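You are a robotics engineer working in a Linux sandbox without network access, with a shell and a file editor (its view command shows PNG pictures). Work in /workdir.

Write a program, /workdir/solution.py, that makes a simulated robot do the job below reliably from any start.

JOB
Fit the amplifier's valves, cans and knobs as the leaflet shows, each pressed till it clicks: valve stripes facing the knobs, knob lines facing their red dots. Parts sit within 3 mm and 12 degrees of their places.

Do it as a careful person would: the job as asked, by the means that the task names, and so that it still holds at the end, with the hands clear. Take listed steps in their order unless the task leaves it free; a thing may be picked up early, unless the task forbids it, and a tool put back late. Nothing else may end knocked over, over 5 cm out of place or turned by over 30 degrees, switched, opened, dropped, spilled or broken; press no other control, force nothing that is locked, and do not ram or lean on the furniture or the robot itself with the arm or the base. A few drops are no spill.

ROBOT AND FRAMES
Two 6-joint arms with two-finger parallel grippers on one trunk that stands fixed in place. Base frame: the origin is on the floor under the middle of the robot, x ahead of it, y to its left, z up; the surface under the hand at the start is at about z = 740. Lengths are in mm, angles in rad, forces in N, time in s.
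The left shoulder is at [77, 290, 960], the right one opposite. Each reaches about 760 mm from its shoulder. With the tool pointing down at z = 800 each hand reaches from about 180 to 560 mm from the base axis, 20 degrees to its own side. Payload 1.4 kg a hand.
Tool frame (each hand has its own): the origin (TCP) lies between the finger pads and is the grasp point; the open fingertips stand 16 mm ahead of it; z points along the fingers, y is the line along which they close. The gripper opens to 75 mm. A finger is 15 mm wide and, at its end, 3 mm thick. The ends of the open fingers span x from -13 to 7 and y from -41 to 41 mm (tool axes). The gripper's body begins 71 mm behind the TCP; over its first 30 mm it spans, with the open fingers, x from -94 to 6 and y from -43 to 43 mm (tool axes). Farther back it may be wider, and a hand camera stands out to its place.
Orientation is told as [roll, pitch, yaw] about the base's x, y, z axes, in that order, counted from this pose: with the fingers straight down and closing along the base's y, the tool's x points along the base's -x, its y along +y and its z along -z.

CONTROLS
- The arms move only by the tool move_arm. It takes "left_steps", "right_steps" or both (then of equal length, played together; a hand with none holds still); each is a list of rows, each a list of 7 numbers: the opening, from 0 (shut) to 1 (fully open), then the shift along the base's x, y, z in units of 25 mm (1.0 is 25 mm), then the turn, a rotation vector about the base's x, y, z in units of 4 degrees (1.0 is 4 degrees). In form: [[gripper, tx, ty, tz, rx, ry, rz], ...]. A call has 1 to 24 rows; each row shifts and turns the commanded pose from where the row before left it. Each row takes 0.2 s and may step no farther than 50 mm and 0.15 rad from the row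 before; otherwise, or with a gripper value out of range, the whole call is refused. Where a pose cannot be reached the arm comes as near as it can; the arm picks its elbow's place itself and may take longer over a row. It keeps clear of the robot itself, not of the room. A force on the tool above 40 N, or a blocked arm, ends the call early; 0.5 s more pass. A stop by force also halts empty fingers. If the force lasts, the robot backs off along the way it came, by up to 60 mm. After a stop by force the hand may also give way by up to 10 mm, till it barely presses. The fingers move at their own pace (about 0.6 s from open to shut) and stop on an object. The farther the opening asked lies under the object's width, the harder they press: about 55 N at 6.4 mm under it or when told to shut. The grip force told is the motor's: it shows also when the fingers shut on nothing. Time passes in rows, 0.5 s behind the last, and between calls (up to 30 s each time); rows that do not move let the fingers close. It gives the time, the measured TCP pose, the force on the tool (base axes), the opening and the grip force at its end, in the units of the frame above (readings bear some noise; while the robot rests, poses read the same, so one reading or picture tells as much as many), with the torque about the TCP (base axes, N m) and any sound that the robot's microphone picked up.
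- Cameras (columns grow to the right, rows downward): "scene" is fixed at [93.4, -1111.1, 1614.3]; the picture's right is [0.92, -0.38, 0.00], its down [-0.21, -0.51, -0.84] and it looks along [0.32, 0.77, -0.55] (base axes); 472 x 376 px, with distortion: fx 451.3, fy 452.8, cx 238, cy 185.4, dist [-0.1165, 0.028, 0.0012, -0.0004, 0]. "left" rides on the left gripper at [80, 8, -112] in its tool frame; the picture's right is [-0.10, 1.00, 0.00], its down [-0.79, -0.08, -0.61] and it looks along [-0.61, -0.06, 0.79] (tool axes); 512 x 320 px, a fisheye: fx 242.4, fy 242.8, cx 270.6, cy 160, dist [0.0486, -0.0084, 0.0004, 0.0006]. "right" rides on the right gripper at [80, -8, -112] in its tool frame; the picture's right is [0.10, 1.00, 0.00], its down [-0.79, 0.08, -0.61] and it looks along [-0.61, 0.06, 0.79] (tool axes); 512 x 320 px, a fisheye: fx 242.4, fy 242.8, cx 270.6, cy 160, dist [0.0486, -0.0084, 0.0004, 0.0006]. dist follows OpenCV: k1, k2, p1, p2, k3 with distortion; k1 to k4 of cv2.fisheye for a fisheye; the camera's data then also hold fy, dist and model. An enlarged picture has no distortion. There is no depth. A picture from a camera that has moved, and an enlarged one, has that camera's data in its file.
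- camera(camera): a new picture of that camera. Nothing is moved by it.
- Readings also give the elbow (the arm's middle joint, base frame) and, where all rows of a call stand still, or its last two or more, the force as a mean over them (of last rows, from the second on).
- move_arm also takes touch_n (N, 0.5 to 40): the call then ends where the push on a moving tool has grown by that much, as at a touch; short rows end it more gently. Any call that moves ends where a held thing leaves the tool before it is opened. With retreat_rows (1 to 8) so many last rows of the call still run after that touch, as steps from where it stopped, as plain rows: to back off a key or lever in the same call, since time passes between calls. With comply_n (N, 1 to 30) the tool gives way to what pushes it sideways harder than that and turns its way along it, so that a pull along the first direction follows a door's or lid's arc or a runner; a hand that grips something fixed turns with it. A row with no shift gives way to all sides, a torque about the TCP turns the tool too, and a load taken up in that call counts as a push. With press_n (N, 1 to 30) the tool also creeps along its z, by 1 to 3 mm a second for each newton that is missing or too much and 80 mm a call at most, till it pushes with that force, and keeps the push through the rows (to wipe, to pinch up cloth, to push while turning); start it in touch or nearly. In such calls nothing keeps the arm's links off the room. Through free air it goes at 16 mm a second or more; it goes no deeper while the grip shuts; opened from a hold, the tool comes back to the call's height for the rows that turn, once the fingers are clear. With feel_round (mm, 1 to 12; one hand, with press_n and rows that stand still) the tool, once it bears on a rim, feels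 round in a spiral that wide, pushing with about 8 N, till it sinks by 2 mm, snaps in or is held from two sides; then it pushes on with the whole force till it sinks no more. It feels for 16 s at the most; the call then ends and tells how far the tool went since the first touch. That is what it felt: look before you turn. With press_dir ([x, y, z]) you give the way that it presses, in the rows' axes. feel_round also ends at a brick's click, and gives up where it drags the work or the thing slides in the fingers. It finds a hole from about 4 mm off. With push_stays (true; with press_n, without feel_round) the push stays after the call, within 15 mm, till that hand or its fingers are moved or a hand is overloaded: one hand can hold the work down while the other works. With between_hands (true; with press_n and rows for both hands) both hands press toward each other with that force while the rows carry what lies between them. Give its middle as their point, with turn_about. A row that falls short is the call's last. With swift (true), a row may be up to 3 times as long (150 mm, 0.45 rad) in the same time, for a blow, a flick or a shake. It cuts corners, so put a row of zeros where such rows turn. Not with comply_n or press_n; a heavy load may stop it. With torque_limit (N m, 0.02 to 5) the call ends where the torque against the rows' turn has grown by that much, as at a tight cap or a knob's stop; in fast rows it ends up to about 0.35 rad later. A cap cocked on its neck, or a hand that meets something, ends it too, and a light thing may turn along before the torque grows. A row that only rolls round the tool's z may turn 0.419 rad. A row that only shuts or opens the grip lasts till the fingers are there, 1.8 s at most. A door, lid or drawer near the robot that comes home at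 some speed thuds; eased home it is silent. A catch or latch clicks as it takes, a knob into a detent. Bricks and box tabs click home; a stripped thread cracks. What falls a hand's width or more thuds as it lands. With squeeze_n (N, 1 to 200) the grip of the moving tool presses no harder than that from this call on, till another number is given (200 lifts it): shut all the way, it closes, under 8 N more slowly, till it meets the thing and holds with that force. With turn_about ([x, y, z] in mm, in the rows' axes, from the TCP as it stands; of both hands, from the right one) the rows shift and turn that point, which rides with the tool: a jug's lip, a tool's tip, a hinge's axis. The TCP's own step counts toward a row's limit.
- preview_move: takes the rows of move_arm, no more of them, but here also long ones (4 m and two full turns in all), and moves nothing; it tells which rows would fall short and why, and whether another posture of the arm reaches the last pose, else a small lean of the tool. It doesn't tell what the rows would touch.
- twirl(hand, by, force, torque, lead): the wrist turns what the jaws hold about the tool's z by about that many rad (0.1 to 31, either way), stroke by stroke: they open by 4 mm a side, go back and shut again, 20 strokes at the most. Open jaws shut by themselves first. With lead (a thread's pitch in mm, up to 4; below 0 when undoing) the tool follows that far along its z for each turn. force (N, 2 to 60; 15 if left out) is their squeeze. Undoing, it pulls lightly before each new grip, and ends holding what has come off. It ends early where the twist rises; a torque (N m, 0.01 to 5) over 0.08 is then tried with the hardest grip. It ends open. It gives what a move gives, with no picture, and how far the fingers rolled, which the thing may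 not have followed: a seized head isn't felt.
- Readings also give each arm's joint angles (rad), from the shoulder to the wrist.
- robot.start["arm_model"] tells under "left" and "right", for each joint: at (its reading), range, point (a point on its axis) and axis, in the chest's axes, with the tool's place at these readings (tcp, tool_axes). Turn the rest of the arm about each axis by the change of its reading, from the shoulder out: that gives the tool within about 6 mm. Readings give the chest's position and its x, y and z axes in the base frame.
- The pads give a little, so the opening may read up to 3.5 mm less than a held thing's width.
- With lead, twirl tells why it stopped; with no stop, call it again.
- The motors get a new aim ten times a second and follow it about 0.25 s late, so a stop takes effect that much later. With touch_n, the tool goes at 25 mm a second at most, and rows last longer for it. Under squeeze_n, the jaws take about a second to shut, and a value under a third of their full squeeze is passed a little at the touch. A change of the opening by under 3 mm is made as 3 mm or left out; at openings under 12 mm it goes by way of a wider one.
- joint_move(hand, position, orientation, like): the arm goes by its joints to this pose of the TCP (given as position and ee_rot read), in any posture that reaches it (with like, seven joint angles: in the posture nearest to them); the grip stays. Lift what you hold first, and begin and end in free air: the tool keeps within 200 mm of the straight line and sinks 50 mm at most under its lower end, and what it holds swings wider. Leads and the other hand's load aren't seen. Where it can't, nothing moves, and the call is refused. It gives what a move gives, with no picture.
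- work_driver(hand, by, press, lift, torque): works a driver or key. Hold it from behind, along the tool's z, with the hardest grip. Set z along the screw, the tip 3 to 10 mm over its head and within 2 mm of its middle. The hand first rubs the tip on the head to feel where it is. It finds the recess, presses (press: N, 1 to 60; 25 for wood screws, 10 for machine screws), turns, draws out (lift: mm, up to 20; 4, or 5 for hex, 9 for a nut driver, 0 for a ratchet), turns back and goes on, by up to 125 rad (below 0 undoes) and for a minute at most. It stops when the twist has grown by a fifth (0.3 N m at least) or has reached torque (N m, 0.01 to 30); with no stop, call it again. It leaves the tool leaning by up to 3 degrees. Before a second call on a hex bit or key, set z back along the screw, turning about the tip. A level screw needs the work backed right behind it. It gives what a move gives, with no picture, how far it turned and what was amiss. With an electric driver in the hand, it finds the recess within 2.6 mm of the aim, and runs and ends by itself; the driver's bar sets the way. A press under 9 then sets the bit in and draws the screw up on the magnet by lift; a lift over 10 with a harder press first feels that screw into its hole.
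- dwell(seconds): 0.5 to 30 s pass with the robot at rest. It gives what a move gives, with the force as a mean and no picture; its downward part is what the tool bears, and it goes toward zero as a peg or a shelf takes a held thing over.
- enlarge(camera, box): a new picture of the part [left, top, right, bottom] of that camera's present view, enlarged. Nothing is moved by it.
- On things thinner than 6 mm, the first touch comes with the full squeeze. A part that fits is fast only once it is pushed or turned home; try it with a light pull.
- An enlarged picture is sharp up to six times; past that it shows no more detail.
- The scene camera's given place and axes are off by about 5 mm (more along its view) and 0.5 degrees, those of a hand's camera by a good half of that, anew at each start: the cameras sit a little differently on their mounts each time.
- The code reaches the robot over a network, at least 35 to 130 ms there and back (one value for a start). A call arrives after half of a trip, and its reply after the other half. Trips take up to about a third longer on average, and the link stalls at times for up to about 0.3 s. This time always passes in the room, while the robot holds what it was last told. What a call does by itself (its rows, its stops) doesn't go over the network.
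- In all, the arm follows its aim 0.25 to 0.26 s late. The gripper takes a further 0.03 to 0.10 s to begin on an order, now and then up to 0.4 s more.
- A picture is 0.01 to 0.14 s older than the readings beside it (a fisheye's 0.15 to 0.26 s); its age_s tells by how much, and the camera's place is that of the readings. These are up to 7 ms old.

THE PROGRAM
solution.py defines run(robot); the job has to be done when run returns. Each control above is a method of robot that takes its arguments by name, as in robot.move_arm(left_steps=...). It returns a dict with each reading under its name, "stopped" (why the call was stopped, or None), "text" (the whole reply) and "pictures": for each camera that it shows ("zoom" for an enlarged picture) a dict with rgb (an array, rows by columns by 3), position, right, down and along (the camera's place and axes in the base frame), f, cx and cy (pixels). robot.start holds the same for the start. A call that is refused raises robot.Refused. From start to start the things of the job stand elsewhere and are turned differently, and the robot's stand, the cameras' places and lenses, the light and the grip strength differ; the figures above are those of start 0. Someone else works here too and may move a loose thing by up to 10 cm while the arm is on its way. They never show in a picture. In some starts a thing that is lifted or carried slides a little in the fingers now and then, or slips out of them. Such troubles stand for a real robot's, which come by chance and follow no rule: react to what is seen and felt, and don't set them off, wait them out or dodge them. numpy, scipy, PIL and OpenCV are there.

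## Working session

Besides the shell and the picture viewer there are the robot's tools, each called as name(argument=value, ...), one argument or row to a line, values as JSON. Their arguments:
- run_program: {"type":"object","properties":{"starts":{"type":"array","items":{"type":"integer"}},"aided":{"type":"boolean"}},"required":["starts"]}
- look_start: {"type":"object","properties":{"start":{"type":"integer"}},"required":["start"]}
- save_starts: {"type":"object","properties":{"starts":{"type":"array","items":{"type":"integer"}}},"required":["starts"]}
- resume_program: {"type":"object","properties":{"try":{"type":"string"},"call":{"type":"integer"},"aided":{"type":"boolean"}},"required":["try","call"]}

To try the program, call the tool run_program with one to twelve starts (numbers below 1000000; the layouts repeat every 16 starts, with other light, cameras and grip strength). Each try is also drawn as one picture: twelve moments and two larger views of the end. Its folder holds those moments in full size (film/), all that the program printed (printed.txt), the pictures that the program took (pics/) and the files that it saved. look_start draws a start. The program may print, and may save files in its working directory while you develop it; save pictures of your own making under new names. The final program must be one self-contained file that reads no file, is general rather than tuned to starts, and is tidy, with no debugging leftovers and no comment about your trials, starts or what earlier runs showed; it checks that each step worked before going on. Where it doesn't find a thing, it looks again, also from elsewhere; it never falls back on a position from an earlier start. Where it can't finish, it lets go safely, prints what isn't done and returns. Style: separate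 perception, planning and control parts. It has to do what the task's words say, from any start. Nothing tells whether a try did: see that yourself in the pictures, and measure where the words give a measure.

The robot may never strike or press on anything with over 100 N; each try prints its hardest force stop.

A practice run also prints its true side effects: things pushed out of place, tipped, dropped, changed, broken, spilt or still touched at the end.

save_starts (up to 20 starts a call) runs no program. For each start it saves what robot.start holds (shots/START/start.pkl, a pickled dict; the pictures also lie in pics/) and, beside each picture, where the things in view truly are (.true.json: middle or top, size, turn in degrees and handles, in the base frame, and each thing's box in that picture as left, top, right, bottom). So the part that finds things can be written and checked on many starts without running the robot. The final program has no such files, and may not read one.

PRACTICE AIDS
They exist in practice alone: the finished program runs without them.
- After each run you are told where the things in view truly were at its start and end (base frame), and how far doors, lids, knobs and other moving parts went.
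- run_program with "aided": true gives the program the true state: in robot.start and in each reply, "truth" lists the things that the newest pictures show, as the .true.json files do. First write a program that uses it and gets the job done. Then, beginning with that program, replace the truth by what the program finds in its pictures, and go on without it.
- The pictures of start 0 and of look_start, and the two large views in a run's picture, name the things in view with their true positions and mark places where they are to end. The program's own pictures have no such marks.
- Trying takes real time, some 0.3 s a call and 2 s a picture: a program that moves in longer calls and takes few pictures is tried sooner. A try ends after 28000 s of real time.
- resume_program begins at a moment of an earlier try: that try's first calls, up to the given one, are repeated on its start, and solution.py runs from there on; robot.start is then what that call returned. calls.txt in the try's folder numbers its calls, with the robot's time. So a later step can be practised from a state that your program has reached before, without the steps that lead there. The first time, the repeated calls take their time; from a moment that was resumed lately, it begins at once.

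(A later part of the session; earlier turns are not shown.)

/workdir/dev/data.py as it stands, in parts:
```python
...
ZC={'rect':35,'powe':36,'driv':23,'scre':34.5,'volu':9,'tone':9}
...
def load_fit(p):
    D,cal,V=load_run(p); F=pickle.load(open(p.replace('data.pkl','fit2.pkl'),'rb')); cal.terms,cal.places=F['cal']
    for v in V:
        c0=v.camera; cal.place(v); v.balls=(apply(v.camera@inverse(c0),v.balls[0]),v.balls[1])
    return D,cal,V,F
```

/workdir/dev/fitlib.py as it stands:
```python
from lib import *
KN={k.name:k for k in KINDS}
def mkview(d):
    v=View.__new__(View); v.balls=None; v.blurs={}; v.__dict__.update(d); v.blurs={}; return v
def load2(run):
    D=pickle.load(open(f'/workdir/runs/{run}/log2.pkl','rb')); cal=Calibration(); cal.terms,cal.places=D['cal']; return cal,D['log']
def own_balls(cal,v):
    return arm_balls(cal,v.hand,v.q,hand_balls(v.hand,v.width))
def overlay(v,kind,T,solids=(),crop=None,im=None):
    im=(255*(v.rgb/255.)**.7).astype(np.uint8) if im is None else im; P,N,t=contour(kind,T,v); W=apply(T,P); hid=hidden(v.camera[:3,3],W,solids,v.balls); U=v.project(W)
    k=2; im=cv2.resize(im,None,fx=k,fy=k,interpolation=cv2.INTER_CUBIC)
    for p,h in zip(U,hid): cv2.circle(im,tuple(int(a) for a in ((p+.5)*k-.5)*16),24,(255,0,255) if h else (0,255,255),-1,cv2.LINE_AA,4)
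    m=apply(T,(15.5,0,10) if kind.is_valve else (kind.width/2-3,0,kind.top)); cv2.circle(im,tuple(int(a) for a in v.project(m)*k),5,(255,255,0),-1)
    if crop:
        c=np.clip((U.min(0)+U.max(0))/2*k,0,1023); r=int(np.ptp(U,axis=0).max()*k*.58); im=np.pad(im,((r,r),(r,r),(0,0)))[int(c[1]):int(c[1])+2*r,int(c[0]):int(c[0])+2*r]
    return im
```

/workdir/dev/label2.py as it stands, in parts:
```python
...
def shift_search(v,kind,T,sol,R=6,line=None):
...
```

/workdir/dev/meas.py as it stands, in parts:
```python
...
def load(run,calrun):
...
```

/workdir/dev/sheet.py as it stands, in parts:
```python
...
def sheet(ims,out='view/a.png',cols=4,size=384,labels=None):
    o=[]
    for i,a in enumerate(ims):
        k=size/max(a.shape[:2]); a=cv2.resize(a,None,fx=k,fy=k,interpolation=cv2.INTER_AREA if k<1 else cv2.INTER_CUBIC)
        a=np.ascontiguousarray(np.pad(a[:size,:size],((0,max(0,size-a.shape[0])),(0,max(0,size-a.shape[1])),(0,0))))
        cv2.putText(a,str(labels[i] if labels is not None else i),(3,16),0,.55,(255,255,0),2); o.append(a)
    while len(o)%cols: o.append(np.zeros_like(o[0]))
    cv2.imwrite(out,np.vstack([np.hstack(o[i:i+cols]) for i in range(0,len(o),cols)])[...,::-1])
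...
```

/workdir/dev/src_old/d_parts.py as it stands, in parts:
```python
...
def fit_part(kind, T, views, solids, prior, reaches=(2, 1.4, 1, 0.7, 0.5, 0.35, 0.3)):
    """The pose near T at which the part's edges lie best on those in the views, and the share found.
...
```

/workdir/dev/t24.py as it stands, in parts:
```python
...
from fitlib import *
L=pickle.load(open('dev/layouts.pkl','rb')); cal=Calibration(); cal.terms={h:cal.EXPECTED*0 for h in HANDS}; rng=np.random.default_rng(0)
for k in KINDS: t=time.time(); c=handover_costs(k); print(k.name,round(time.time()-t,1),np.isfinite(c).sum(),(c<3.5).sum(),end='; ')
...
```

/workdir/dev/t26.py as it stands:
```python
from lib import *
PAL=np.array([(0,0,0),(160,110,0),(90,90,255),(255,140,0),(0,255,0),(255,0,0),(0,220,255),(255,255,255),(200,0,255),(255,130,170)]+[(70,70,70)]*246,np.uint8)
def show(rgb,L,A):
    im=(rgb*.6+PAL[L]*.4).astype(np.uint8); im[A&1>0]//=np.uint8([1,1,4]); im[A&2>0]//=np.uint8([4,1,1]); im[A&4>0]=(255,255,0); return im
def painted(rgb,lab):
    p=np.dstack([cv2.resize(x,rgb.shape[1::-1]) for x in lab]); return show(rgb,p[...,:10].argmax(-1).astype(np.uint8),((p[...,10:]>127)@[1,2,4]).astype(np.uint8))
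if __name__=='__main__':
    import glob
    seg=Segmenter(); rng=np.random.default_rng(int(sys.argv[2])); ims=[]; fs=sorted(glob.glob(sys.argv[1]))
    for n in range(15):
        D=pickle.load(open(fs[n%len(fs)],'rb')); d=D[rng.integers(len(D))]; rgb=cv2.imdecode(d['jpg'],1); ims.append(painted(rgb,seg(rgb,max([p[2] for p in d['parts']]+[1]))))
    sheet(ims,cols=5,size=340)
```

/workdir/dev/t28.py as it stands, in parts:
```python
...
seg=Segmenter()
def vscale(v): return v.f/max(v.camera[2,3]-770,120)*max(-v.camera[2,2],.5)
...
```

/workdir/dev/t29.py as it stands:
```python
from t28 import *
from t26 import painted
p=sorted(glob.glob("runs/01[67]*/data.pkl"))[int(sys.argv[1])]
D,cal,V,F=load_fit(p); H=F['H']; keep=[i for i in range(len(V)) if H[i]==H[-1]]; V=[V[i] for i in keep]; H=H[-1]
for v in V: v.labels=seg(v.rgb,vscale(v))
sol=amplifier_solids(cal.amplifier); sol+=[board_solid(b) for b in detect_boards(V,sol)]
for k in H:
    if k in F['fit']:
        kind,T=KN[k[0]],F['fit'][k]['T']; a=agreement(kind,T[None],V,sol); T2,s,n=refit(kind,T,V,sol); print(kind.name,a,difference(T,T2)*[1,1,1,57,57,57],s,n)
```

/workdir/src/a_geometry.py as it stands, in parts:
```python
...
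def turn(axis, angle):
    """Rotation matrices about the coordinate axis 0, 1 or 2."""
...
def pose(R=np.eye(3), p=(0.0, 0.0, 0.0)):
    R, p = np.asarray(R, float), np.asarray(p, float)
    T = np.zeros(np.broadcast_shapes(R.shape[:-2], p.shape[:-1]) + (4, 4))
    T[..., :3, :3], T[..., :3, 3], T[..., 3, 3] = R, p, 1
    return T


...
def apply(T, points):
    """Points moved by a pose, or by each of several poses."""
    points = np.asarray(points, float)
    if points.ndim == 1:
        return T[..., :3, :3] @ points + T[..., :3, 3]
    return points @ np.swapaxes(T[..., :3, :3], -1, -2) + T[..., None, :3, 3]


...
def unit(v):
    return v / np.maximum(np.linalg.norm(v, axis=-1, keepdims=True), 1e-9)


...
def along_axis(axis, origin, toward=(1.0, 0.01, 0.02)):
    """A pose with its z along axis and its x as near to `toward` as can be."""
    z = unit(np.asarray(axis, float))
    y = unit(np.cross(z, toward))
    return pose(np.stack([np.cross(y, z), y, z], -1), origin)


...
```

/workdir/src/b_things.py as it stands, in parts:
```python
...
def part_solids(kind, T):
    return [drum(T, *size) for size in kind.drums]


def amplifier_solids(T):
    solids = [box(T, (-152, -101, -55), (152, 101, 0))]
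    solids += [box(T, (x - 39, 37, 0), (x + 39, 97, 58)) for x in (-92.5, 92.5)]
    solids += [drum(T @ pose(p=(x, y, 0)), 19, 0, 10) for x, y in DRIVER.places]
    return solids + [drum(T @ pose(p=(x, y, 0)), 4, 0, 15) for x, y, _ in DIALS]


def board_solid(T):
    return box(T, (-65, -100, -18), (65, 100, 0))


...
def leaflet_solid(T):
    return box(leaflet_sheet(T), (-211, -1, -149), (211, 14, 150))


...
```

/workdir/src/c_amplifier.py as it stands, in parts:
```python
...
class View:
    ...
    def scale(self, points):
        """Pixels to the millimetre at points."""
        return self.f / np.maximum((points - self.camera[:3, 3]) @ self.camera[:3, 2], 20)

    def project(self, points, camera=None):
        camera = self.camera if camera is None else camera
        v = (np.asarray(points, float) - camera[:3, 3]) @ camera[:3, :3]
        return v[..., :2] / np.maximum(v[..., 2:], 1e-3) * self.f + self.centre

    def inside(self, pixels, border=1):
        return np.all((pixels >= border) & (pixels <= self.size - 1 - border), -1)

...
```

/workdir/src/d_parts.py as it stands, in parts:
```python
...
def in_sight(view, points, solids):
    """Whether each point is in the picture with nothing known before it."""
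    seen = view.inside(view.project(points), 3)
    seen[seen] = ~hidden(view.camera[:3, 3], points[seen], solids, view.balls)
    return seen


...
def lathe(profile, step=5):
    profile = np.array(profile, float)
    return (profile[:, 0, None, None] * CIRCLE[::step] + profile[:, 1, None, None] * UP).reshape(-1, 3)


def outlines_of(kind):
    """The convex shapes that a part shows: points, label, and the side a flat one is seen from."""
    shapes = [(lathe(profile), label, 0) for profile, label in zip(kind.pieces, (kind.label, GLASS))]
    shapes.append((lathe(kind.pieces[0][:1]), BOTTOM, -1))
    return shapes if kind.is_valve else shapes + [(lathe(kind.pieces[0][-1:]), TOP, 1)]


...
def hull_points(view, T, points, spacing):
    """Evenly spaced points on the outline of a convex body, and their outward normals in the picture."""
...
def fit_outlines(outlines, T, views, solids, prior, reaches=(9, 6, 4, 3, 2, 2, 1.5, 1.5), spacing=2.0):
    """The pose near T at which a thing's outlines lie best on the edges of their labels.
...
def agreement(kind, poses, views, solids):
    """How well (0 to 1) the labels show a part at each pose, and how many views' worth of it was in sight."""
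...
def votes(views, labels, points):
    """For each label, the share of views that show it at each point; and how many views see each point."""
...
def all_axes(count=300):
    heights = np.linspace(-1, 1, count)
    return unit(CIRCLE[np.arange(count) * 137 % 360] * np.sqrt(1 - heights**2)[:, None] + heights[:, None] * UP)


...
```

```bash
cd /workdir; cat >> dev/t29.py <<'EOF'
cells = np.stack(np.meshgrid(*map(np.arange, (200,-650, 744), (900,650, 870), (6.0,) * 3), indexing="ij"), -1)
for kind, share in zip(KINDS[:3], votes(V, [kind.label for kind in KINDS], cells)[0]):
    print(kind.name,[apply(F['fit'][k]['T'],(0,0,10)).round() for k in H if k[0]==kind.name],[F['fit'][k]['T'][:3,2] for k in H if k[0]==kind.name])
    share = ndimage.gaussian_filter(share**2, 1.0); peaks = (share > 0.02) & (share == ndimage.maximum_filter(share, 5))
    for centre,s in list(zip(cells[peaks][np.argsort(-share[peaks])],-np.sort(-share[peaks])))[:3]:
        guesses = along_axis(all_axes(), centre) @ pose(p=-kind.pieces[0][-1, 1] / 2 * UP); scores = agreement(kind, guesses, V, sol)[0]; print(centre,s,scores.max(),guesses[np.argmax(scores)][:3,2],np.isnan(scores).sum())
EOF
python dev/t29.py 4 | tail -12
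```

```text
tone knob (array([0.81]), array([13.53])) [-0.05  0.71 -0.09  1.   -0.72 -0.  ] 0.8137620263058052 13.60900424603793
volume knob (array([0.6]), array([21.5])) [ 0.57 -0.14 -0.94 -0.42  1.19  0.  ] 0.6018399099605489 21.3725175693529
tone knob (array([0.69]), array([11.48])) [-0.13 -0.36 -0.56 -0.39  2.74 -0.  ] 0.6876425938332442 11.419875400128994
rectifier valve [array([653., 319., 755.])] [array([ 0.02, -0.99,  0.1 ])]
[650. 328. 762.] 0.16243526 nan [-0.78 -0.43  0.45] 5
power valve [array([603., 303., 769.]), array([ 594., -265.,  769.])] [array([ 0., -0.,  1.]), array([0., 0., 1.])]
[602. 304. 750.] 0.100912064 nan [-0.4  -0.82  0.42] 1
[ 584. -260.  768.] 0.07919786 nan [-0.45  0.27  0.85] 1
driver valve [array([407., 358., 755.]), array([ 378., -214.,  755.])] [array([-0.48, -0.88, -0.06]), array([-1.  ,  0.06, -0.03])]
[ 380. -212.  756.] 0.652893 nan [0.28 0.85 0.44] 1
[410. 358. 762.] 0.4009197 0.7564823364657358 [-0.43 -0.84 -0.34] 0
[ 800. -128.  864.] 0.023930548 nan [-0.94  0.05  0.34] 2/workdir/src/d_parts.py:192: RuntimeWarning: invalid value encountered in divide
  weight /= weight.sum(1, keepdims=True)
```

```bash
cd /workdir; sed -i 's|weight /= weight.sum(1, keepdims=True)$|weight /= weight.sum(1, keepdims=True) + 1e-6|' src/d_parts.py; timeout 550 python dev/t28.py "runs/01[67]*/data.pkl" | cut -c1-260 | grep -v "^[0-9]"
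```

```text
    re:1.1/1/0.71 po:1.8/6/0.71 po:1.6/4/0.77 dr:1.4/1/0.81 dr:0.7/1/0.87 sc:1.4/179/0.83 sc:0.7/0/0.87 to:MISS vo:0.5/1/0.80 to:0.6/1/0.82 FALSE sc[671. 433. 825.]0.62
    re:1.6/2/0.78 po:1.5/2/0.73 po:1.1/1/0.75 dr:5.5/13/0.71 dr:0.7/2/0.79 sc:1.0/1/0.83 sc:0.4/0/0.78 to:0.5/1/0.86 vo:0.9/2/0.75 to:1.5/1/0.84
    re:4.1/7/0.76 po:3.5/0/0.76 po:5.3/13/0.67 dr:1.4/1/0.87 dr:0.3/0/0.86 sc:0.3/2/0.83 sc:1.3/1/0.76 to:0.6/2/0.88 vo:2.6/19/0.57 to:1.0/1/0.76
    re:1.3/2/0.77 po:1.4/0/0.83 po:2.5/1/0.77 dr:1.6/1/0.74 dr:0.7/0/0.83 sc:0.7/180/0.75 sc:0.9/1/0.71 to:0.9/16/0.72 vo:0.8/1/0.61 to:0.9/5/0.76
    re:2.0/2/0.74 po:MISS po:0.8/1/0.69 dr:0.8/2/0.85 dr:0.3/2/0.79 sc:0.7/1/0.84 sc:1.2/0/0.81 to:0.6/1/0.80 vo:1.2/7/0.59 to:0.7/2/0.67
    re:1.1/1/0.82 po:4.2/0/0.82 po:2.9/1/0.73 dr:0.4/1/0.89 dr:0.9/1/0.71 sc:0.6/1/0.81 sc:1.2/1/0.87 to:MISS vo:0.3/1/0.77 to:0.6/1/0.71
    re:8.2/1/0.77 po:2.4/3/0.67 po:1.2/2/0.67 dr:1.6/0/0.76 dr:6.6/10/0.70 sc:3.5/0/0.63 sc:1.2/1/0.73 to:0.9/1/0.66 vo:1.9/1/0.67 to:0.7/2/0.55
    re:1.3/3/0.78 po:1.4/2/0.68 po:1.1/2/0.76 dr:0.4/0/0.80 dr:0.7/0/0.88 sc:0.4/1/0.81 sc:2.3/1/0.69 to:0.7/2/0.79 vo:1.5/4/0.77 to:0.8/15/0.74
    re:1.4/3/0.68 po:3.5/3/0.73 po:0.6/2/0.76 dr:0.8/1/0.88 dr:0.7/1/0.88 sc:1.6/1/0.88 sc:2.3/176/0.69 to:1.4/3/0.78 vo:1.5/2/0.80 to:2.6/91/0.71
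    re:1.6/1/0.80 po:3.3/5/0.75 po:1.6/1/0.73 dr:2.2/8/0.79 dr:0.5/1/0.81 sc:1.9/1/0.79 sc:1.1/1/0.70 to:2.2/2/0.78 vo:MISS to:0.9/0/0.80 FALSE sc[728. 641. 815.]0.57
    re:2.5/1/0.80 po:0.5/0/0.74 po:2.9/2/0.66 dr:0.6/1/0.70 dr:0.6/0/0.89 sc:1.8/1/0.78 sc:1.3/0/0.80 to:1.4/3/0.83 vo:0.8/2/0.88 to:0.9/2/0.78
    re:1.5/1/0.76 po:3.8/6/0.64 po:1.8/1/0.70 dr:2.9/0/0.66 dr:0.6/0/0.76 sc:3.3/8/0.78 sc:0.8/0/0.86 to:0.9/5/0.66 vo:1.1/2/0.83 to:0.3/1/0.84
    re:MISS po:3.0/2/0.74 po:2.0/1/0.75 dr:0.3/1/0.64 dr:0.5/2/0.87 sc:0.6/0/0.83 sc:0.5/0/0.80 to:0.8/2/0.76 vo:0.7/8/0.73 to:0.1/2/0.64
    re:0.9/9/0.73 po:0.7/4/0.77 po:4.8/6/0.79 dr:1.7/1/0.81 dr:1.3/1/0.82 sc:1.5/1/0.66 sc:0.6/0/0.86 to:1.7/8/0.88 vo:2.0/2/0.77 to:MISS
    re:0.8/9/0.79 po:3.3/5/0.73 po:0.7/1/0.79 dr:4.2/22/0.74 dr:0.6/0/0.89 sc:MISS sc:2.6/7/0.65 to:MISS vo:0.7/1/0.85 to:0.6/1/0.91 FALSE sc[471. 251. 791.]0.60
    re:2.8/2/0.76 po:0.5/1/0.65 po:1.5/2/0.78 dr:1.0/2/0.74 dr:0.4/1/0.79 sc:MISS sc:0.5/1/0.79 to:2.1/2/0.81 vo:0.9/1/0.81 to:0.9/1/0.87
```

```bash
cd /workdir; cat dev/src_old/d_parts.py; grep -n "def blurred" -A8 dev/src_old/c_amplifier.py; grep -n "^class Kind" -A32 dev/src_old/b_things.py; cat dev/label3.py
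```

```text
# ======================================================================================
# Perception: fitting a part's outline and mark to pictures
# ======================================================================================

def hidden(eyes, points, solids, balls):
    """Whether the sight line from each eye to each point is cut by a solid or a ball."""
    eyes, points = np.broadcast_arrays(eyes, points)
    length = np.linalg.norm(eyes - points, axis=-1, keepdims=True)
    back = (eyes - points) / length
    cut = np.zeros(length.shape[:-1], bool)
    samples = points[..., None, :] + back[..., None, :] * np.minimum(np.arange(4, 200, 5), length)[..., None]
    for solid in solids:
        cut |= solid.distance(samples).min(-1) < 0
    if balls is not None:
        centres, radii = balls
        along = np.clip(back @ centres.T - np.sum(back * points, -1, keepdims=True), 0, length)
        square = np.sum(points**2, -1, keepdims=True) + np.sum(centres**2, -1) - 2 * points @ centres.T \
            - 2 * along * (back @ centres.T - np.sum(back * points, -1, keepdims=True)) + along**2
        cut |= np.any((square < (radii + 1.5)**2) & (along < length - 45), -1)
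    return cut


CIRCLE = np.stack([np.cos(np.arange(72) * 5 * DEG), np.sin(np.arange(72) * 5 * DEG), np.zeros(72)], 1)


def lathe(profile):
    return (profile[:, 0, None, None] * CIRCLE + profile[:, 1, None, None] * UP).reshape(-1, 3)


def hull_points(view, T, points, spacing):
    """Evenly spaced points on the outline of a convex body, and their outward normals in the picture."""
    pixels = view.project(apply(T, points))
    ring = cv2.convexHull(pixels.astype(np.float32), returnPoints=False)[:, 0]
    ring = np.append(ring, ring[0])
    along = np.concatenate([[0], np.cumsum(np.linalg.norm(np.diff(points[ring], axis=0), axis=1))])
    marks = np.arange(spacing / 2, along[-1], spacing)
    side = np.searchsorted(along, marks) - 1
    tangent = unit(pixels[ring[side + 1]] - pixels[ring[side]])
    return np.stack([np.interp(marks, along, column) for column in points[ring].T], 1), tangent[:, ::-1] * [1, -1]


def contour(kind, T, view, spacing=2.0):
    """Where edges of a part should show: points in its frame, normals in the picture, and how much each counts."""
    eye = apply(inverse(T), view.camera[:3, 3])
    lines = [hull_points(view, T, lathe(profile), spacing) for profile in kind.pieces]
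    trust = [np.ones(len(points)) for points, _ in lines]
    if kind.is_valve:
        base = kind.pieces[0][-1, 1]
        facing = lines[0][0][:, :2] @ unit(eye[:2])
        trust[0][(lines[0][0][:, 2] > base - 0.5) & (facing < 0)] = 0.3
        trust[0][(lines[0][0][:, 2] < 0.5) & (facing > 0) & (eye[2] < 0)] = 0
        trust[1] = 0.6 * (lines[1][0][:, 2] > base + 5)
    for radius, height, side in kind.rims:
        if (eye[2] - height) * side > 0.12 * np.hypot(*eye[:2]):
            lines.append(hull_points(view, T, radius * CIRCLE + height * UP, spacing))
            near = lines[-1][0][:, :2] @ unit(eye[:2]) > 0.3 * radius
            trust.append(0.7 * (near | (radius < kind.width / 2 - 4)))
    trust = np.concatenate(trust)
    return *(np.vstack(column)[trust > 0] for column in zip(*lines)), trust[trust > 0]


def edge_offsets(view, pixels, normals, scale, reach):
    """How far (mm) along each normal the nearest edge lies, and how sure that is."""
    step = max(reach * scale / 4, 0.6)
    across = np.arange(-11, 12) * step
    beside = np.arange(-2, 3) * scale * 0.45
    grid = pixels[:, None, None] + normals[:, None, None] * across[:, None, None] \
        + (normals[:, ::-1] * [-1, 1])[:, None, None] * beside[:, None]
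    profile = sample(view.blurred(max(0.8, 0.6 * step)), grid).mean(2)
    slope = np.linalg.norm(profile[:, 2:] - profile[:, :-2], axis=-1)
    before, at, after = slope[:, :-2], slope[:, 1:-1], slope[:, 2:]
    peak = (at >= before) & (at > after)
    offset = (across[2:-2] + step * parabola_peak(before, at, after) * peak) / scale
    weight = peak * at**2 / (at**2 + 0.15**2) * np.exp(-0.5 * (offset / reach)**2)
    total = weight.sum(1)
    return (weight * offset).sum(1) / (total + 1e-9), total / (total + 0.15), weight.max(1)


def fit_part(kind, T, views, solids, prior, reaches=(2, 1.4, 1, 0.7, 0.5, 0.35, 0.3)):
    """The pose near T at which the part's edges lie best on those in the views, and the share found.

    prior(T) gives weighted misses of what else is known about the pose.
    """
    steps = np.diag([1e-2] * 3 + [1e-4] * 3)
    for stage, reach in enumerate(reaches):
        if stage in (0, len(reaches) - 3):
            lines = []
            for view in views:
                points, normals, trust = contour(kind, T, view)
                world = apply(T, points)
                seen = view.inside(view.project(world), 4) & ~hidden(view.camera[:3, 3], world, solids, view.balls)
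                if seen.any():
                    lines.append((view, points[seen], normals[seen], trust[seen]))
        near = np.array([T] + [nudged(T, step) for step in steps])
        misses = np.array([prior(moved) for moved in near])
        J = (misses[1:] - misses[0]).T / steps.diagonal()
        H, b = J.T @ J + np.diag([1e-3] * 3 + [1, 1, 1e6]), -J.T @ misses[0]
        found = count = 0
        for view, points, normals, trust in lines:
            pixels = view.project(apply(near, points))
            scale = view.scale(apply(T, kind.middle))
            offset, sure, match = edge_offsets(view, pixels[0], normals, scale, reach)
            J = np.sum((pixels[1:] - pixels[0]) * normals, -1).T / steps.diagonal() / scale
            J[:, 5] = 0
            weight = sure * trust / (4 * reach**2)
            H, b = H + J.T @ (J * weight[:, None]), b + J.T @ (weight * offset)
            found, count = found + match @ trust, count + trust.sum()
        T = nudged(T, np.linalg.solve(H, b))
    return T, found / max(count, 20)


def mark_profile(kind, T, view, solids):
    """How much lighter than its surroundings each degree of a part's round is, or NaN where unseen."""
    angles = np.arange(360) * DEG
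    around = np.stack([np.cos(angles), np.sin(angles), np.zeros(360)], 1)
    if kind.is_valve:
        base = kind.pieces[0][-1, 1]
        patches = [(15.4 * around + z * UP, around) for z in np.linspace(3, base - 2, 8)]
        half = 7
    else:
        patches = [(r * around + kind.top * UP, np.tile(UP, (360, 1))) for r in np.linspace(0.45, 0.85, 8) * kind.width / 2]
        half = int(150 / kind.width)
    points = apply(T, np.array([p for p, _ in patches]))
    facing = np.sum(unit(view.camera[:3, 3] - points) * (np.array([n for _, n in patches]) @ T[:3, :3].T), -1)
    pixels = view.project(points)
    seen = (facing > 0.25) & view.inside(pixels, 2)
    seen[seen] = ~hidden(view.camera[:3, 3], points[seen], solids, view.balls)
    light = sample(view.blurred(0.8), pixels).min(-1)
    middle = ndimage.uniform_filter1d(light, 2 * half - 3, axis=1, mode="wrap")
    sides = [np.roll(ndimage.uniform_filter1d(light, 5, axis=1, mode="wrap"), k, 1) for k in (-half - 4, half + 4)]
    contrast = middle - 0.5 * (sides[0] + sides[1]) - 0.4 * np.abs(sides[0] - sides[1])
    seen = ndimage.minimum_filter1d(seen, 2 * half, axis=1, mode="wrap")
    contrast = np.sort(np.where(seen, contrast, np.inf), 0)
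    rows = seen.sum(0)
    return np.where(rows >= 3, contrast[np.maximum(rows - 1, 0) // 3, np.arange(360)], np.nan)


17:    def blurred(self, sigma):
18-        """The picture's logarithm, smoothed."""
19-        key = round(2 * np.log2(sigma / 0.8))
20-        if key not in self.blurs:
21-            self.blurs = {key: cv2.GaussianBlur(np.log(self.rgb + np.float32(12)), (0, 0), 0.8 * 2**(key / 2))}
22-        return self.blurs[key]
23-
24-    def scale(self, point):
25-        """Pixels to the millimetre at a point."""
13:class Kind:
14-    """A turned part. Its z is its axis, with z = 0 at the face that sits on the plate,
15-    and its x points to its stripe or line."""
16-    name: str
17-    pieces: tuple       # the profile of each convex piece, as rows of radius and height
18-    rims: tuple         # (radius, height, 1 if seen from above or -1 if from below) of its other edges
19-    drums: tuple        # (radius, from height, to height) of cylinders that enclose it
20-    grips: tuple        # heights at which the fingers may hold it
21-    width: float        # its diameter there
22-    places: tuple       # where it belongs on the plate
23-    facing: float       # where its x must point on the plate, or None
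24-    hover: float        # from this height above its seat it is clear of what it goes on
25-
26-    @property
27-    def top(self):
28-        return self.drums[-1][2]
29-
30-    @property
31-    def middle(self):
32-        return np.array([0, 0, self.top / 2])
33-
34-    @property
35-    def is_valve(self):
36-        return len(self.pieces) > 1
37-
38-
39-def valve(name, base, bulb, grips, places, hover):
40-    bulb = np.array(bulb, float)
41-    widest = bulb[:, 0].max()
42-    return Kind(name, (np.array([(15, 0), (15, base)], float), bulb), ((15, base, 1), (15, 0, -1)),
43-                ((10, -14, 0), (15.5, 0, base), (widest, base, bulb[-1, 1])),
44-                grips, 2 * widest, places, -np.pi / 2, hover)
45-
from label2 import *
def solids_of(F,cal,i,k):
    return amplifier_solids(cal.amplifier)+[board_solid(pose(turn(2,b[2]*DEG),apply(F['W'],np.add(b[1],9*UP)))) for b in F['inst'] if 'board' in b[0]]+[s for k2 in F['H'][i] if k2!=k and k2 in F['fit'] and np.linalg.norm(np.subtract(k2[1],k[1]))<200 for s in part_solids(KN[k2[0]],F['fit'][k2]['T'])[-2:]]
def do(p):
    D,cal,V,F=load_fit(p); out=[]; tex=[]
    for j,(k,o) in enumerate(F['fit'].items()):
        kind=KN[k[0]]; T=o['T']
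        if kind is CAN: continue
        c=apply(T,kind.middle); ids=[i for i,(s,val,sh) in o['shift'].items() if val>.35 and sh>.3 and V[i].scale(c)>.9]
        vs=[turned(V[i],o['shift'][i][0]) for i in ids]; P=np.array([mark_profile(kind,T,v,solids_of(F,cal,i,k)) for i,v in zip(ids,vs)]+[np.full(360,np.nan)])
        n=np.sum(~np.isnan(P),0); m=np.nansum(np.clip(P,-.1,.5),0)/(n+1.); a=np.argmax(ndimage.gaussian_filter1d(m,2,mode='wrap')); o['mark']=(a*DEG,m[a],n[a],n)
        if k[3]<3:
            out.append(f"{k[0][:4]} {wrapped(a*DEG)/DEG:.0f}({m[a]:.2f})")
            for v,pr in zip(vs,P):
                if pr[a]>.2 and v.scale(c)>1.8:
                    Tm=T@pose(turn(2,a*DEG)); u,w=np.meshgrid(np.arange(-8,8,.2),np.arange(-3,25,.2))
                    G=np.stack([15.3*np.cos(u/15.3),15.3*np.sin(u/15.3),w],-1) if kind.is_valve else np.stack([w-3,u,u*0+18.2],-1)
                    tex.append((k[0],sample(v.rgb,v.project(apply(Tm,G.reshape(-1,3))).reshape(u.shape+(2,)))))
        else: out.append(f"[{j} {k[0][:4]}{k[3]} {m[a]:.2f} n{n[a]} up{(T[:3,:3]@turn(2,a*DEG))[2,0]:.1f}]")
    print(F['S'],*out,flush=True); pickle.dump(F,open(p.replace('data.pkl','fit2.pkl'),'wb')); return tex
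if __name__=='__main__':
    from multiprocessing import Pool
    tex=sum(Pool(2).map(do,sorted(glob.glob(sys.argv[1])),1),[])
    sheet([np.median([t for n,t in tex if n==k.name],0).astype(np.uint8) for k in KINDS if k is not CAN],cols=5,size=280)
```

```bash
cd /workdir; cat > dev/label4.py <<'EOF'
from t28 import *
def wire(v,kind,T,im,col):
    for cloud,label,side in outlines_of(kind):
        if side==0 or label==TOP:
            P,N=hull_points(v,T,cloud,2 if side==0 else 1)
            for p in v.project(apply(T,P)): cv2.circle(im,tuple(int(a*16) for a in p),12,col,-1,cv2.LINE_AA,4)
def cropat(v,im,c,r):
    p=np.clip(v.project(c),0,511).astype(int); r=int(r*v.scale(c)); return np.pad(im,((r,r),(r,r),(0,0)))[p[1]:p[1]+2*r,p[0]:p[0]+2*r]
def do(p):
    D,cal,V,F=load_fit(p); W=F['W']; H=F['H']; ims=[]; new={}
    for v in V: v.labels=seg(v.rgb,vscale(v))
    sol=amplifier_solids(cal.amplifier)+[board_solid(pose(turn(2,b[2]*DEG),apply(W,np.add(b[1],9*UP)))) for b in F['inst'] if 'board' in b[0]]
    for j,(k,o) in enumerate(F['fit'].items()):
        kind=KN[k[0]]; zc=ZC[k[0][:4]]; c=apply(W,np.array(k[1],float)); vs=[v for v,h in zip(V,H) if k in h and v.inside(v.project(c),5) and v.scale(c)>.8]
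        if len(vs)<2: continue
        def prior(T): return np.r_[(apply(T,(0,0,zc))-c)/1.,(T[2,2]-np.cos(k[3]*DEG))/.01,T[:2,2]/.005*(k[3]<3 or k[3]>177)]
        G=np.array([pose(R,c-R[:,2]*zc) for a in range(0,360,10) for R in [turn(2,a*DEG)@turn(1,k[3]*DEG)]]); s=agreement(kind,G,vs,sol)[0]
        T=fit_outlines(outlines_of(kind),G[np.argmax(s)] if 3<k[3]<177 else o['T'],vs,sol,prior); a=agreement(kind,np.array([T,o['T']]),vs,sol)[0]
        d=np.linalg.norm(apply(T,kind.middle)-apply(o['T'],kind.middle)); an=np.degrees(np.arccos(np.clip(T[:3,2]@o['T'][:3,2],-1,1)))
        if d>2.6 or an>7 or (kind is CAN and k[3]>10):
            new[k]=T; best=sorted(vs,key=lambda v:-v.scale(c)*v.inside(v.project(c),60)*(.3+abs(unit(v.camera[:3,3]-c)@T[:3,2])*(kind is CAN)))[0]; im=(255*(best.rgb/255.)**.7).astype(np.uint8); wire(best,kind,o['T'],im,(255,0,0)); wire(best,kind,T,im,(0,255,0))
            ims.append((cropat(best,im,c,kind.top*.6+18),f"{D['S']}.{j} {d:.0f} {an:.0f} {a[0]-a[1]:.2f}"))
    pickle.dump(new,open(p.replace('data.pkl','new.pkl'),'wb')); return ims
if __name__=='__main__':
    from multiprocessing import Pool
    R=sum(Pool(2).map(do,sorted(glob.glob(sys.argv[1])),1),[]); sheet([r[0] for r in R],cols=8,size=220,labels=[r[1] for r in R]); print(len(R))
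EOF
timeout 550 python dev/label4.py "runs/01[67]*/data.pkl"
```

```text
29
```

View /workdir/view/a.png

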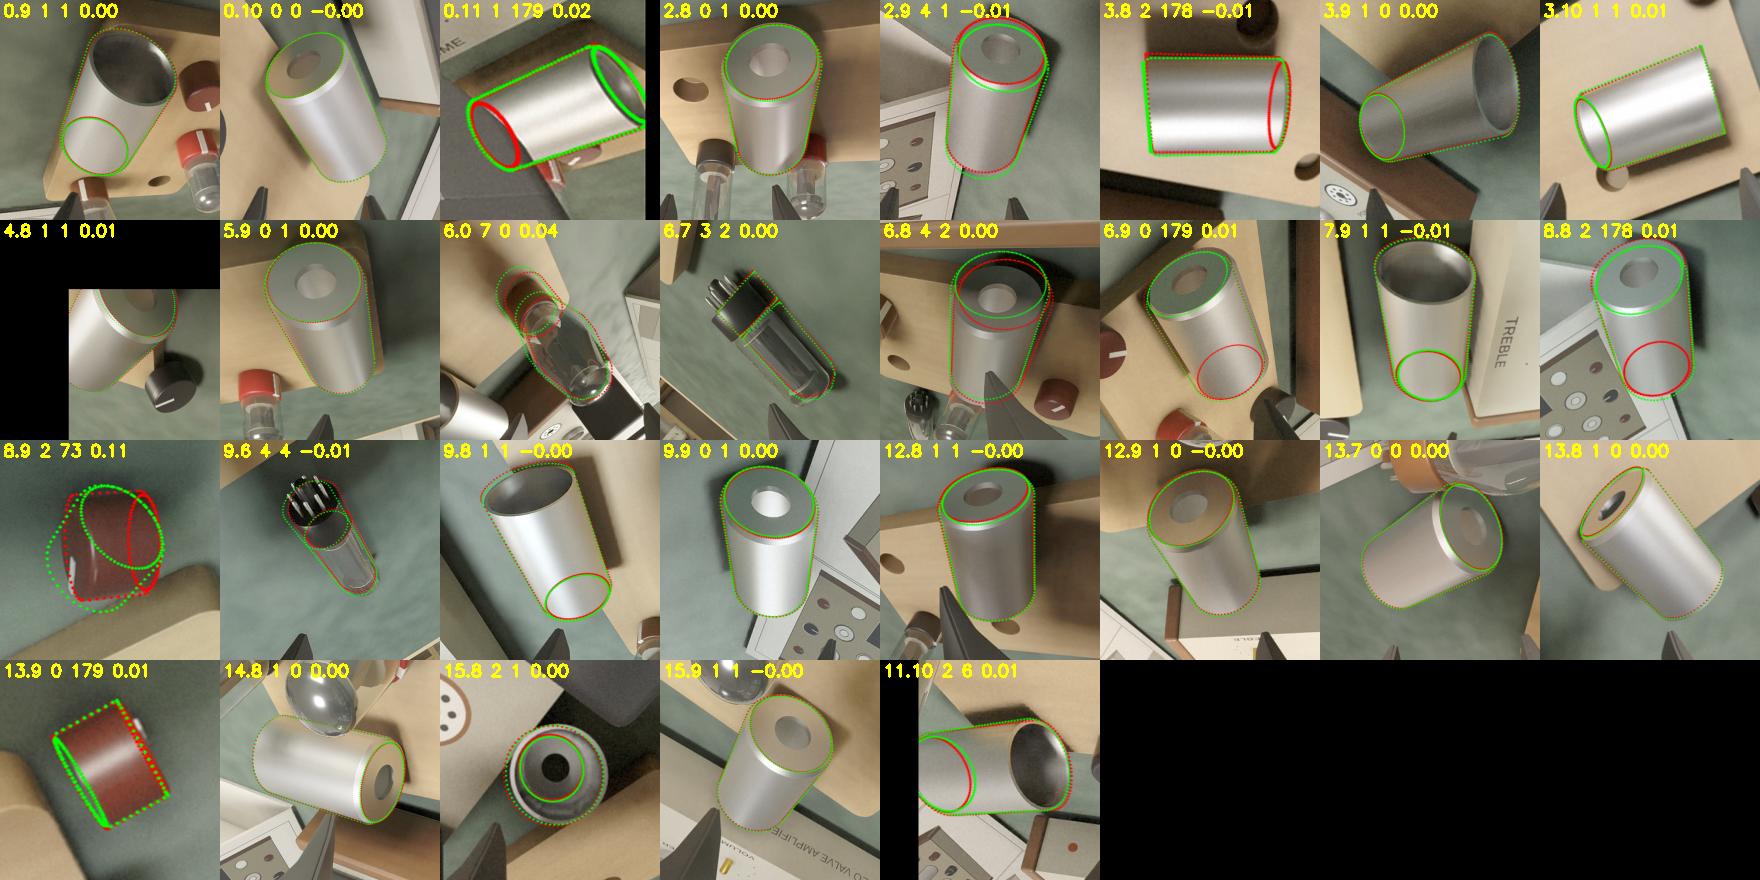

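```bash
cd /workdir; cat > dev/t30.py <<'EOF'
from label4 import *
ims=[];lb=[]
for p in sorted(glob.glob("runs/01[67]*/data.pkl")):
    D,cal,V,F=load_fit(p)
    for j,(k,o) in enumerate(F['fit'].items()):
        kind=KN[k[0]]
        if (kind.top<20 and 3<k[3]<177) or (D['S'],j) in ((3,8),(0,11)):
            T=o['T']; c=apply(T,kind.middle); vs=[v for v,h in zip(V,F['H']) if k in h and v.inside(v.project(c),25) and v.scale(c)>.8 and in_sight(v,c[None],[])[0]]
            for v in sorted(vs,key=lambda v:-v.scale(c)*(.1+abs(unit(v.camera[:3,3]-c)@T[:3,2])))[:2]:
                im=(255*(v.rgb/255.)**.6).astype(np.uint8); wire(v,kind,T,im,(255,0,0)); ims.append(cropat(v,im,c,kind.top*.6+16)); lb.append(f"{D['S']}.{j}")
sheet(ims,cols=10,size=160,labels=lb)
EOF
python dev/t30.py
```

```text
(no output)
```

View /workdir/view/a.png

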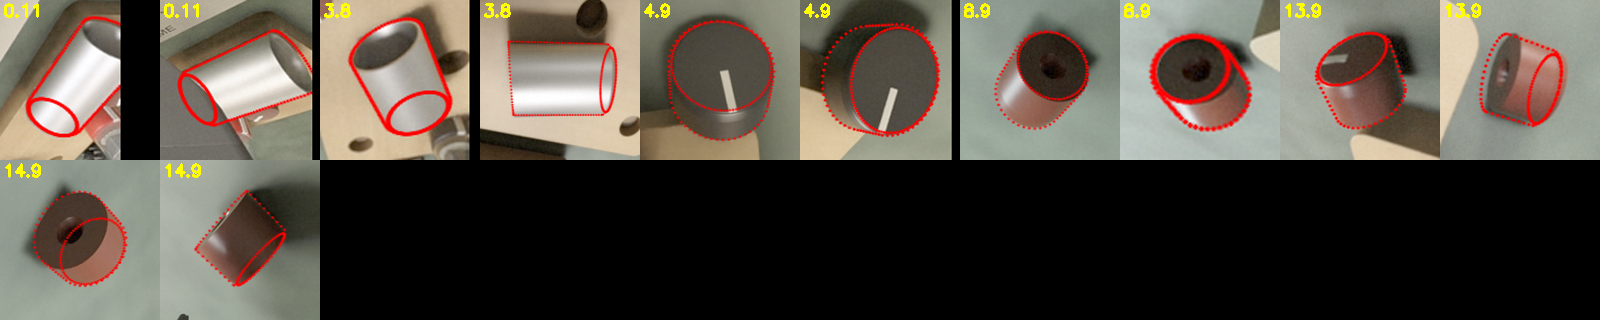

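```bash
cd /workdir; cat > dev/label5.py <<'EOF'
from label2 import *
TAKE={(6,9),(8,8),(6,0),(6,7),(9,6),(2,9),(11,10),(6,8)}
def do5(p):
    D,cal,V,F=load_fit(p); H,inst,W,fit=F['H'],F['inst'],F['W'],F['fit']; new=pickle.load(open(p.replace('data.pkl','new.pkl'),'rb'))
    base=amplifier_solids(cal.amplifier)+[board_solid(pose(turn(2,b[2]*DEG),apply(W,np.add(b[1],9*UP)))) for b in inst if 'board' in b[0]]
    for j,(k,o) in enumerate(fit.items()):
        kind=KN[k[0]]; zc=ZC[k[0][:4]]
        if (D['S'],j) in TAKE: o['T']=new[k]
        elif (D['S'],j)==(8,9): o['T']=o['T']@pose(np.diag([1.,-1,-1]),2*kind.middle)
        else: continue
        c=apply(o['T'],(0,0,zc)); s0=o['s']
        def prior(T,s=1.): return np.r_[(apply(T,(0,0,zc))-c)/s,(T[2,2]-np.cos(k[3]*DEG))/.02,T[:2,2]/.01*(k[3]<3)]
        o['T'],o['s']=fit_part(kind,o['T'],[V[i] for i in o['views']],base,prior,(1.4,1,.7,.6,.5)); print(D['S'],j,s0,o['s'])
        for i in o['shift']:
            sol=base+[s for k2 in H[i] if k2!=k and k2 in fit and np.linalg.norm(np.subtract(k2[1],k[1]))<200 for s in part_solids(KN[k2[0]],fit[k2]['T'])[-1:]]
            o['shift'][i]=shift_search(V[i],kind,o['T'],sol,2.5)
    pickle.dump(F,open(p.replace('data.pkl','fit2.pkl'),'wb'))
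for p in sorted(glob.glob("runs/01[67]*/data.pkl")): do5(p)
EOF
export SRC=/workdir/dev/src_old; python dev/label5.py && python dev/label3.py "runs/01[67]*/data.pkl" | cut -c1-200 && time python dev/render.py "runs/01[67]*/data.pkl"; nohup python dev/net.py dev/net3.pkl 30000 0.015 dev/net2.pkl > dev/net3.log 2>&1 &
```

```text
2 9 0.4008737430243754 0.3368059506597158
6 0 0.19503925068080882 0.2250024622405405
6 7 0.3153270936959982 0.25337685080438527
6 8 0.22700310516204064 0.1990101575489157
6 9 0.31464159762695065 0.36262379352185137
8 8 0.19401609685709617 0.23315010522627225
8 9 0.4811552317927928 0.469385111358836
9 6 0.30297899687101704 0.3042872238613571
11 10 0.3142969844053998 0.397084075151784
1 driv 3(0.40) tone 0(0.07) volu 1(0.18) tone -2(0.13) [6 rect84 0.02 n9 up0.9] [7 powe90 0.05 n1 up0.0] [8 powe90 0.43 n11 up0.1] [9 driv92 0.20 n1 up-0.1]
0 rect 1(0.45) driv 2(0.30) driv -1(0.34) tone -1(0.13) volu -1(0.15) tone 3(0.10) tone 0(0.09) [7 powe90 0.03 n11 up1.0] [8 powe90 0.25 n1 up0.1]
2 powe -1(0.42) driv 1(0.24) driv 0(0.35) tone -2(0.05) [4 volu180 0.00 n0 up-0.0] [5 tone180 0.00 n0 up-0.0] [6 rect84 0.00 n0 up-1.0] [7 powe90 0.01 n1 up-0.6]
4 powe 0(0.37) powe 0(0.33) tone 0(0.10) [4 tone180 0.00 n0 up0.0] [5 rect85 0.01 n9 up1.0] [6 driv92 0.39 n10 up1.0] [7 driv92 0.25 n1 up-0.4] [9 volu47 0.22 n8 up0.7]
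3 powe 0(0.26) powe 1(0.42) driv -1(0.36) tone -2(0.04) volu -1(0.16) tone -2(0.11) [6 rect84 0.05 n9 up0.9] [7 driv92 0.14 n1 up-0.2]
6 rect 33(0.14) powe 1(0.33) driv 1(0.27) driv 0(0.15) tone 1(0.12) volu 2(0.18) tone 2(0.18) [7 powe90 0.06 n7 up1.0]
5 rect 2(0.34) powe 0(0.38) driv 4(0.20) tone -3(0.15) volu 0(0.13) [6 tone180 0.00 n0 up-0.0] [7 powe90 0.09 n5 up1.0] [8 driv92 0.24 n3 up0.6]
7 driv 1(0.32) driv 0(0.42) [3 tone180 0.00 n0 up0.0] volu -5(0.13) tone 0(0.07) [6 rect85 0.37 n5 up0.3] [7 powe90 0.06 n1 up-0.5] [8 powe90 0.33 n2 up-0.5]
8 driv -1(0.28) [2 tone180 0.00 n0 up-0.0] volu -1(0.12) [4 rect84 0.04 n1 up-0.5] [5 powe90 0.20 n1 up-0.3] [6 powe91 0.08 n5 up0.9] [7 driv92 0.19 n1 up0.0] [9 tone87 0.09 n1 up0.2]
9 rect 0(0.40) powe 1(0.40) driv 0(0.40) tone -1(0.08) [4 volu180 0.00 n0 up-0.0] tone -2(0.12) [6 powe91 0.00 n0 up-1.0] [7 driv92 0.32 n6 up0.3]
10 rect 1(0.41) powe 1(0.31) driv 1(0.31) driv 0(0.30) [6 tone180 0.00 n0 up-0.0] volu 1(0.13) tone -2(0.13) [9 powe90 0.00 n0 up-1.0]
12 powe 2(0.40) driv -1(0.36) tone -1(0.18) volu -1(0.11) tone -2(0.14) [5 rect85 0.03 n1 up-0.7] [6 powe90 0.14 n1 up-0.5] [7 driv92 0.00 n0 up-0.1]
13 driv 0(0.24) tone 1(0.07) volu 3(0.09) [3 rect87 0.23 n2 up0.2] [4 powe91 0.14 n1 up-0.6] [5 powe90 0.27 n2 up-0.4] [6 driv92 0.03 n1 up-0.1] [9 tone90 0.06 n1 up0.1]
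14 rect 0(0.25) powe 1(0.42) driv 2(0.33) tone 0(0.15) volu 2(0.18) [6 powe84 0.01 n10 up0.7] [7 driv92 0.00 n0 up-1.0] [9 tone90 0.00 n0 up-1.0]
15 driv 0(0.29) tone -2(0.06) volu 1(0.13) tone -2(0.13) [4 rect85 0.01 n8 up0.9] [5 powe90 0.07 n6 up0.8] [6 powe90 0.23 n1 up0.5] [7 driv92 0.17 n4 up-0.1]
11 rect 2(0.44) powe 0(0.31) powe 1(0.43) driv 2(0.34) tone -1(0.18) volu -1(0.14) tone -2(0.24) [9 driv93 0.13 n12 up1.0]
real	1m31.797s
user	2m56.090s
sys	0m2.141s
```

```bash
cd /workdir
cat > dev/t31.py <<'EOF'
from fitlib import *
L=pickle.load(open('dev/layouts.pkl','rb')); ims=[]
def topview(l,k=.8):
    im=np.full((int(700*k),int(1100*k),3),255,np.uint8); px=lambda P:np.int32(np.stack([(550-P[...,1])*k,(950-P[...,0])*k],-1))
    def hull(P,c,f=True):
        H=cv2.convexHull(px(P)); cv2.fillConvexPoly(im,H,c) if f else None; cv2.polylines(im,[H],True,(0,0,0),1)
    cor=lambda s:apply(s.pose,np.array(list(itertools.product((-1,1),repeat=3)))*s.half)
    hull(cor(leaflet_solid(l['leaf'])),(200,200,255))
    for s in amplifier_solids(l['amp'])[:3]: hull(cor(s),(190,190,190))
    for x,y in list(SOCKETS)+[d[:2] for d in DIALS]: cv2.circle(im,tuple(px(apply(l['amp'],(x,y,0)))),5,(0,0,0))
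    for b in l['boards']: hull(cor(board_solid(b)),(230,200,140))
    for n,T in l['parts']:
        kd=KN[n]; c={'re':(160,90,20),'po':(30,30,30),'dr':(255,0,0),'sc':(240,240,240),'vo':(90,0,120),'to':(255,120,160)}[n[:2]]
        for i,p in enumerate(kd.pieces): hull(apply(T,lathe(p)),(150,230,255) if i else c)
    return im
if __name__=='__main__':
    S=eval(sys.argv[1]); ims=[topview(L[s],.5) for s in S]
    for s,im in zip(S,ims): cv2.putText(im,str(s),(5,20),0,.7,(255,0,0),2)
    cv2.imwrite('view/a.png',np.vstack([np.hstack(ims[i:i+3]) for i in range(0,len(ims),3)])[...,::-1])
    C=np.array([apply(T,KN[n].middle) for s in L for n,T in L[s]['parts']]) if isinstance(L,dict) else np.array([apply(T,KN[n].middle) for l in L for n,T in l['parts']]); print(C.min(0),C.max(0),np.abs(C[:,1]).min())
EOF
python dev/t31.py "[3,4,7,1,10,12,15,5,11]"
```

```text
[ 343.08 -410.    749.  ] [755.18 500.93 801.  ] 11.000000000000002
```

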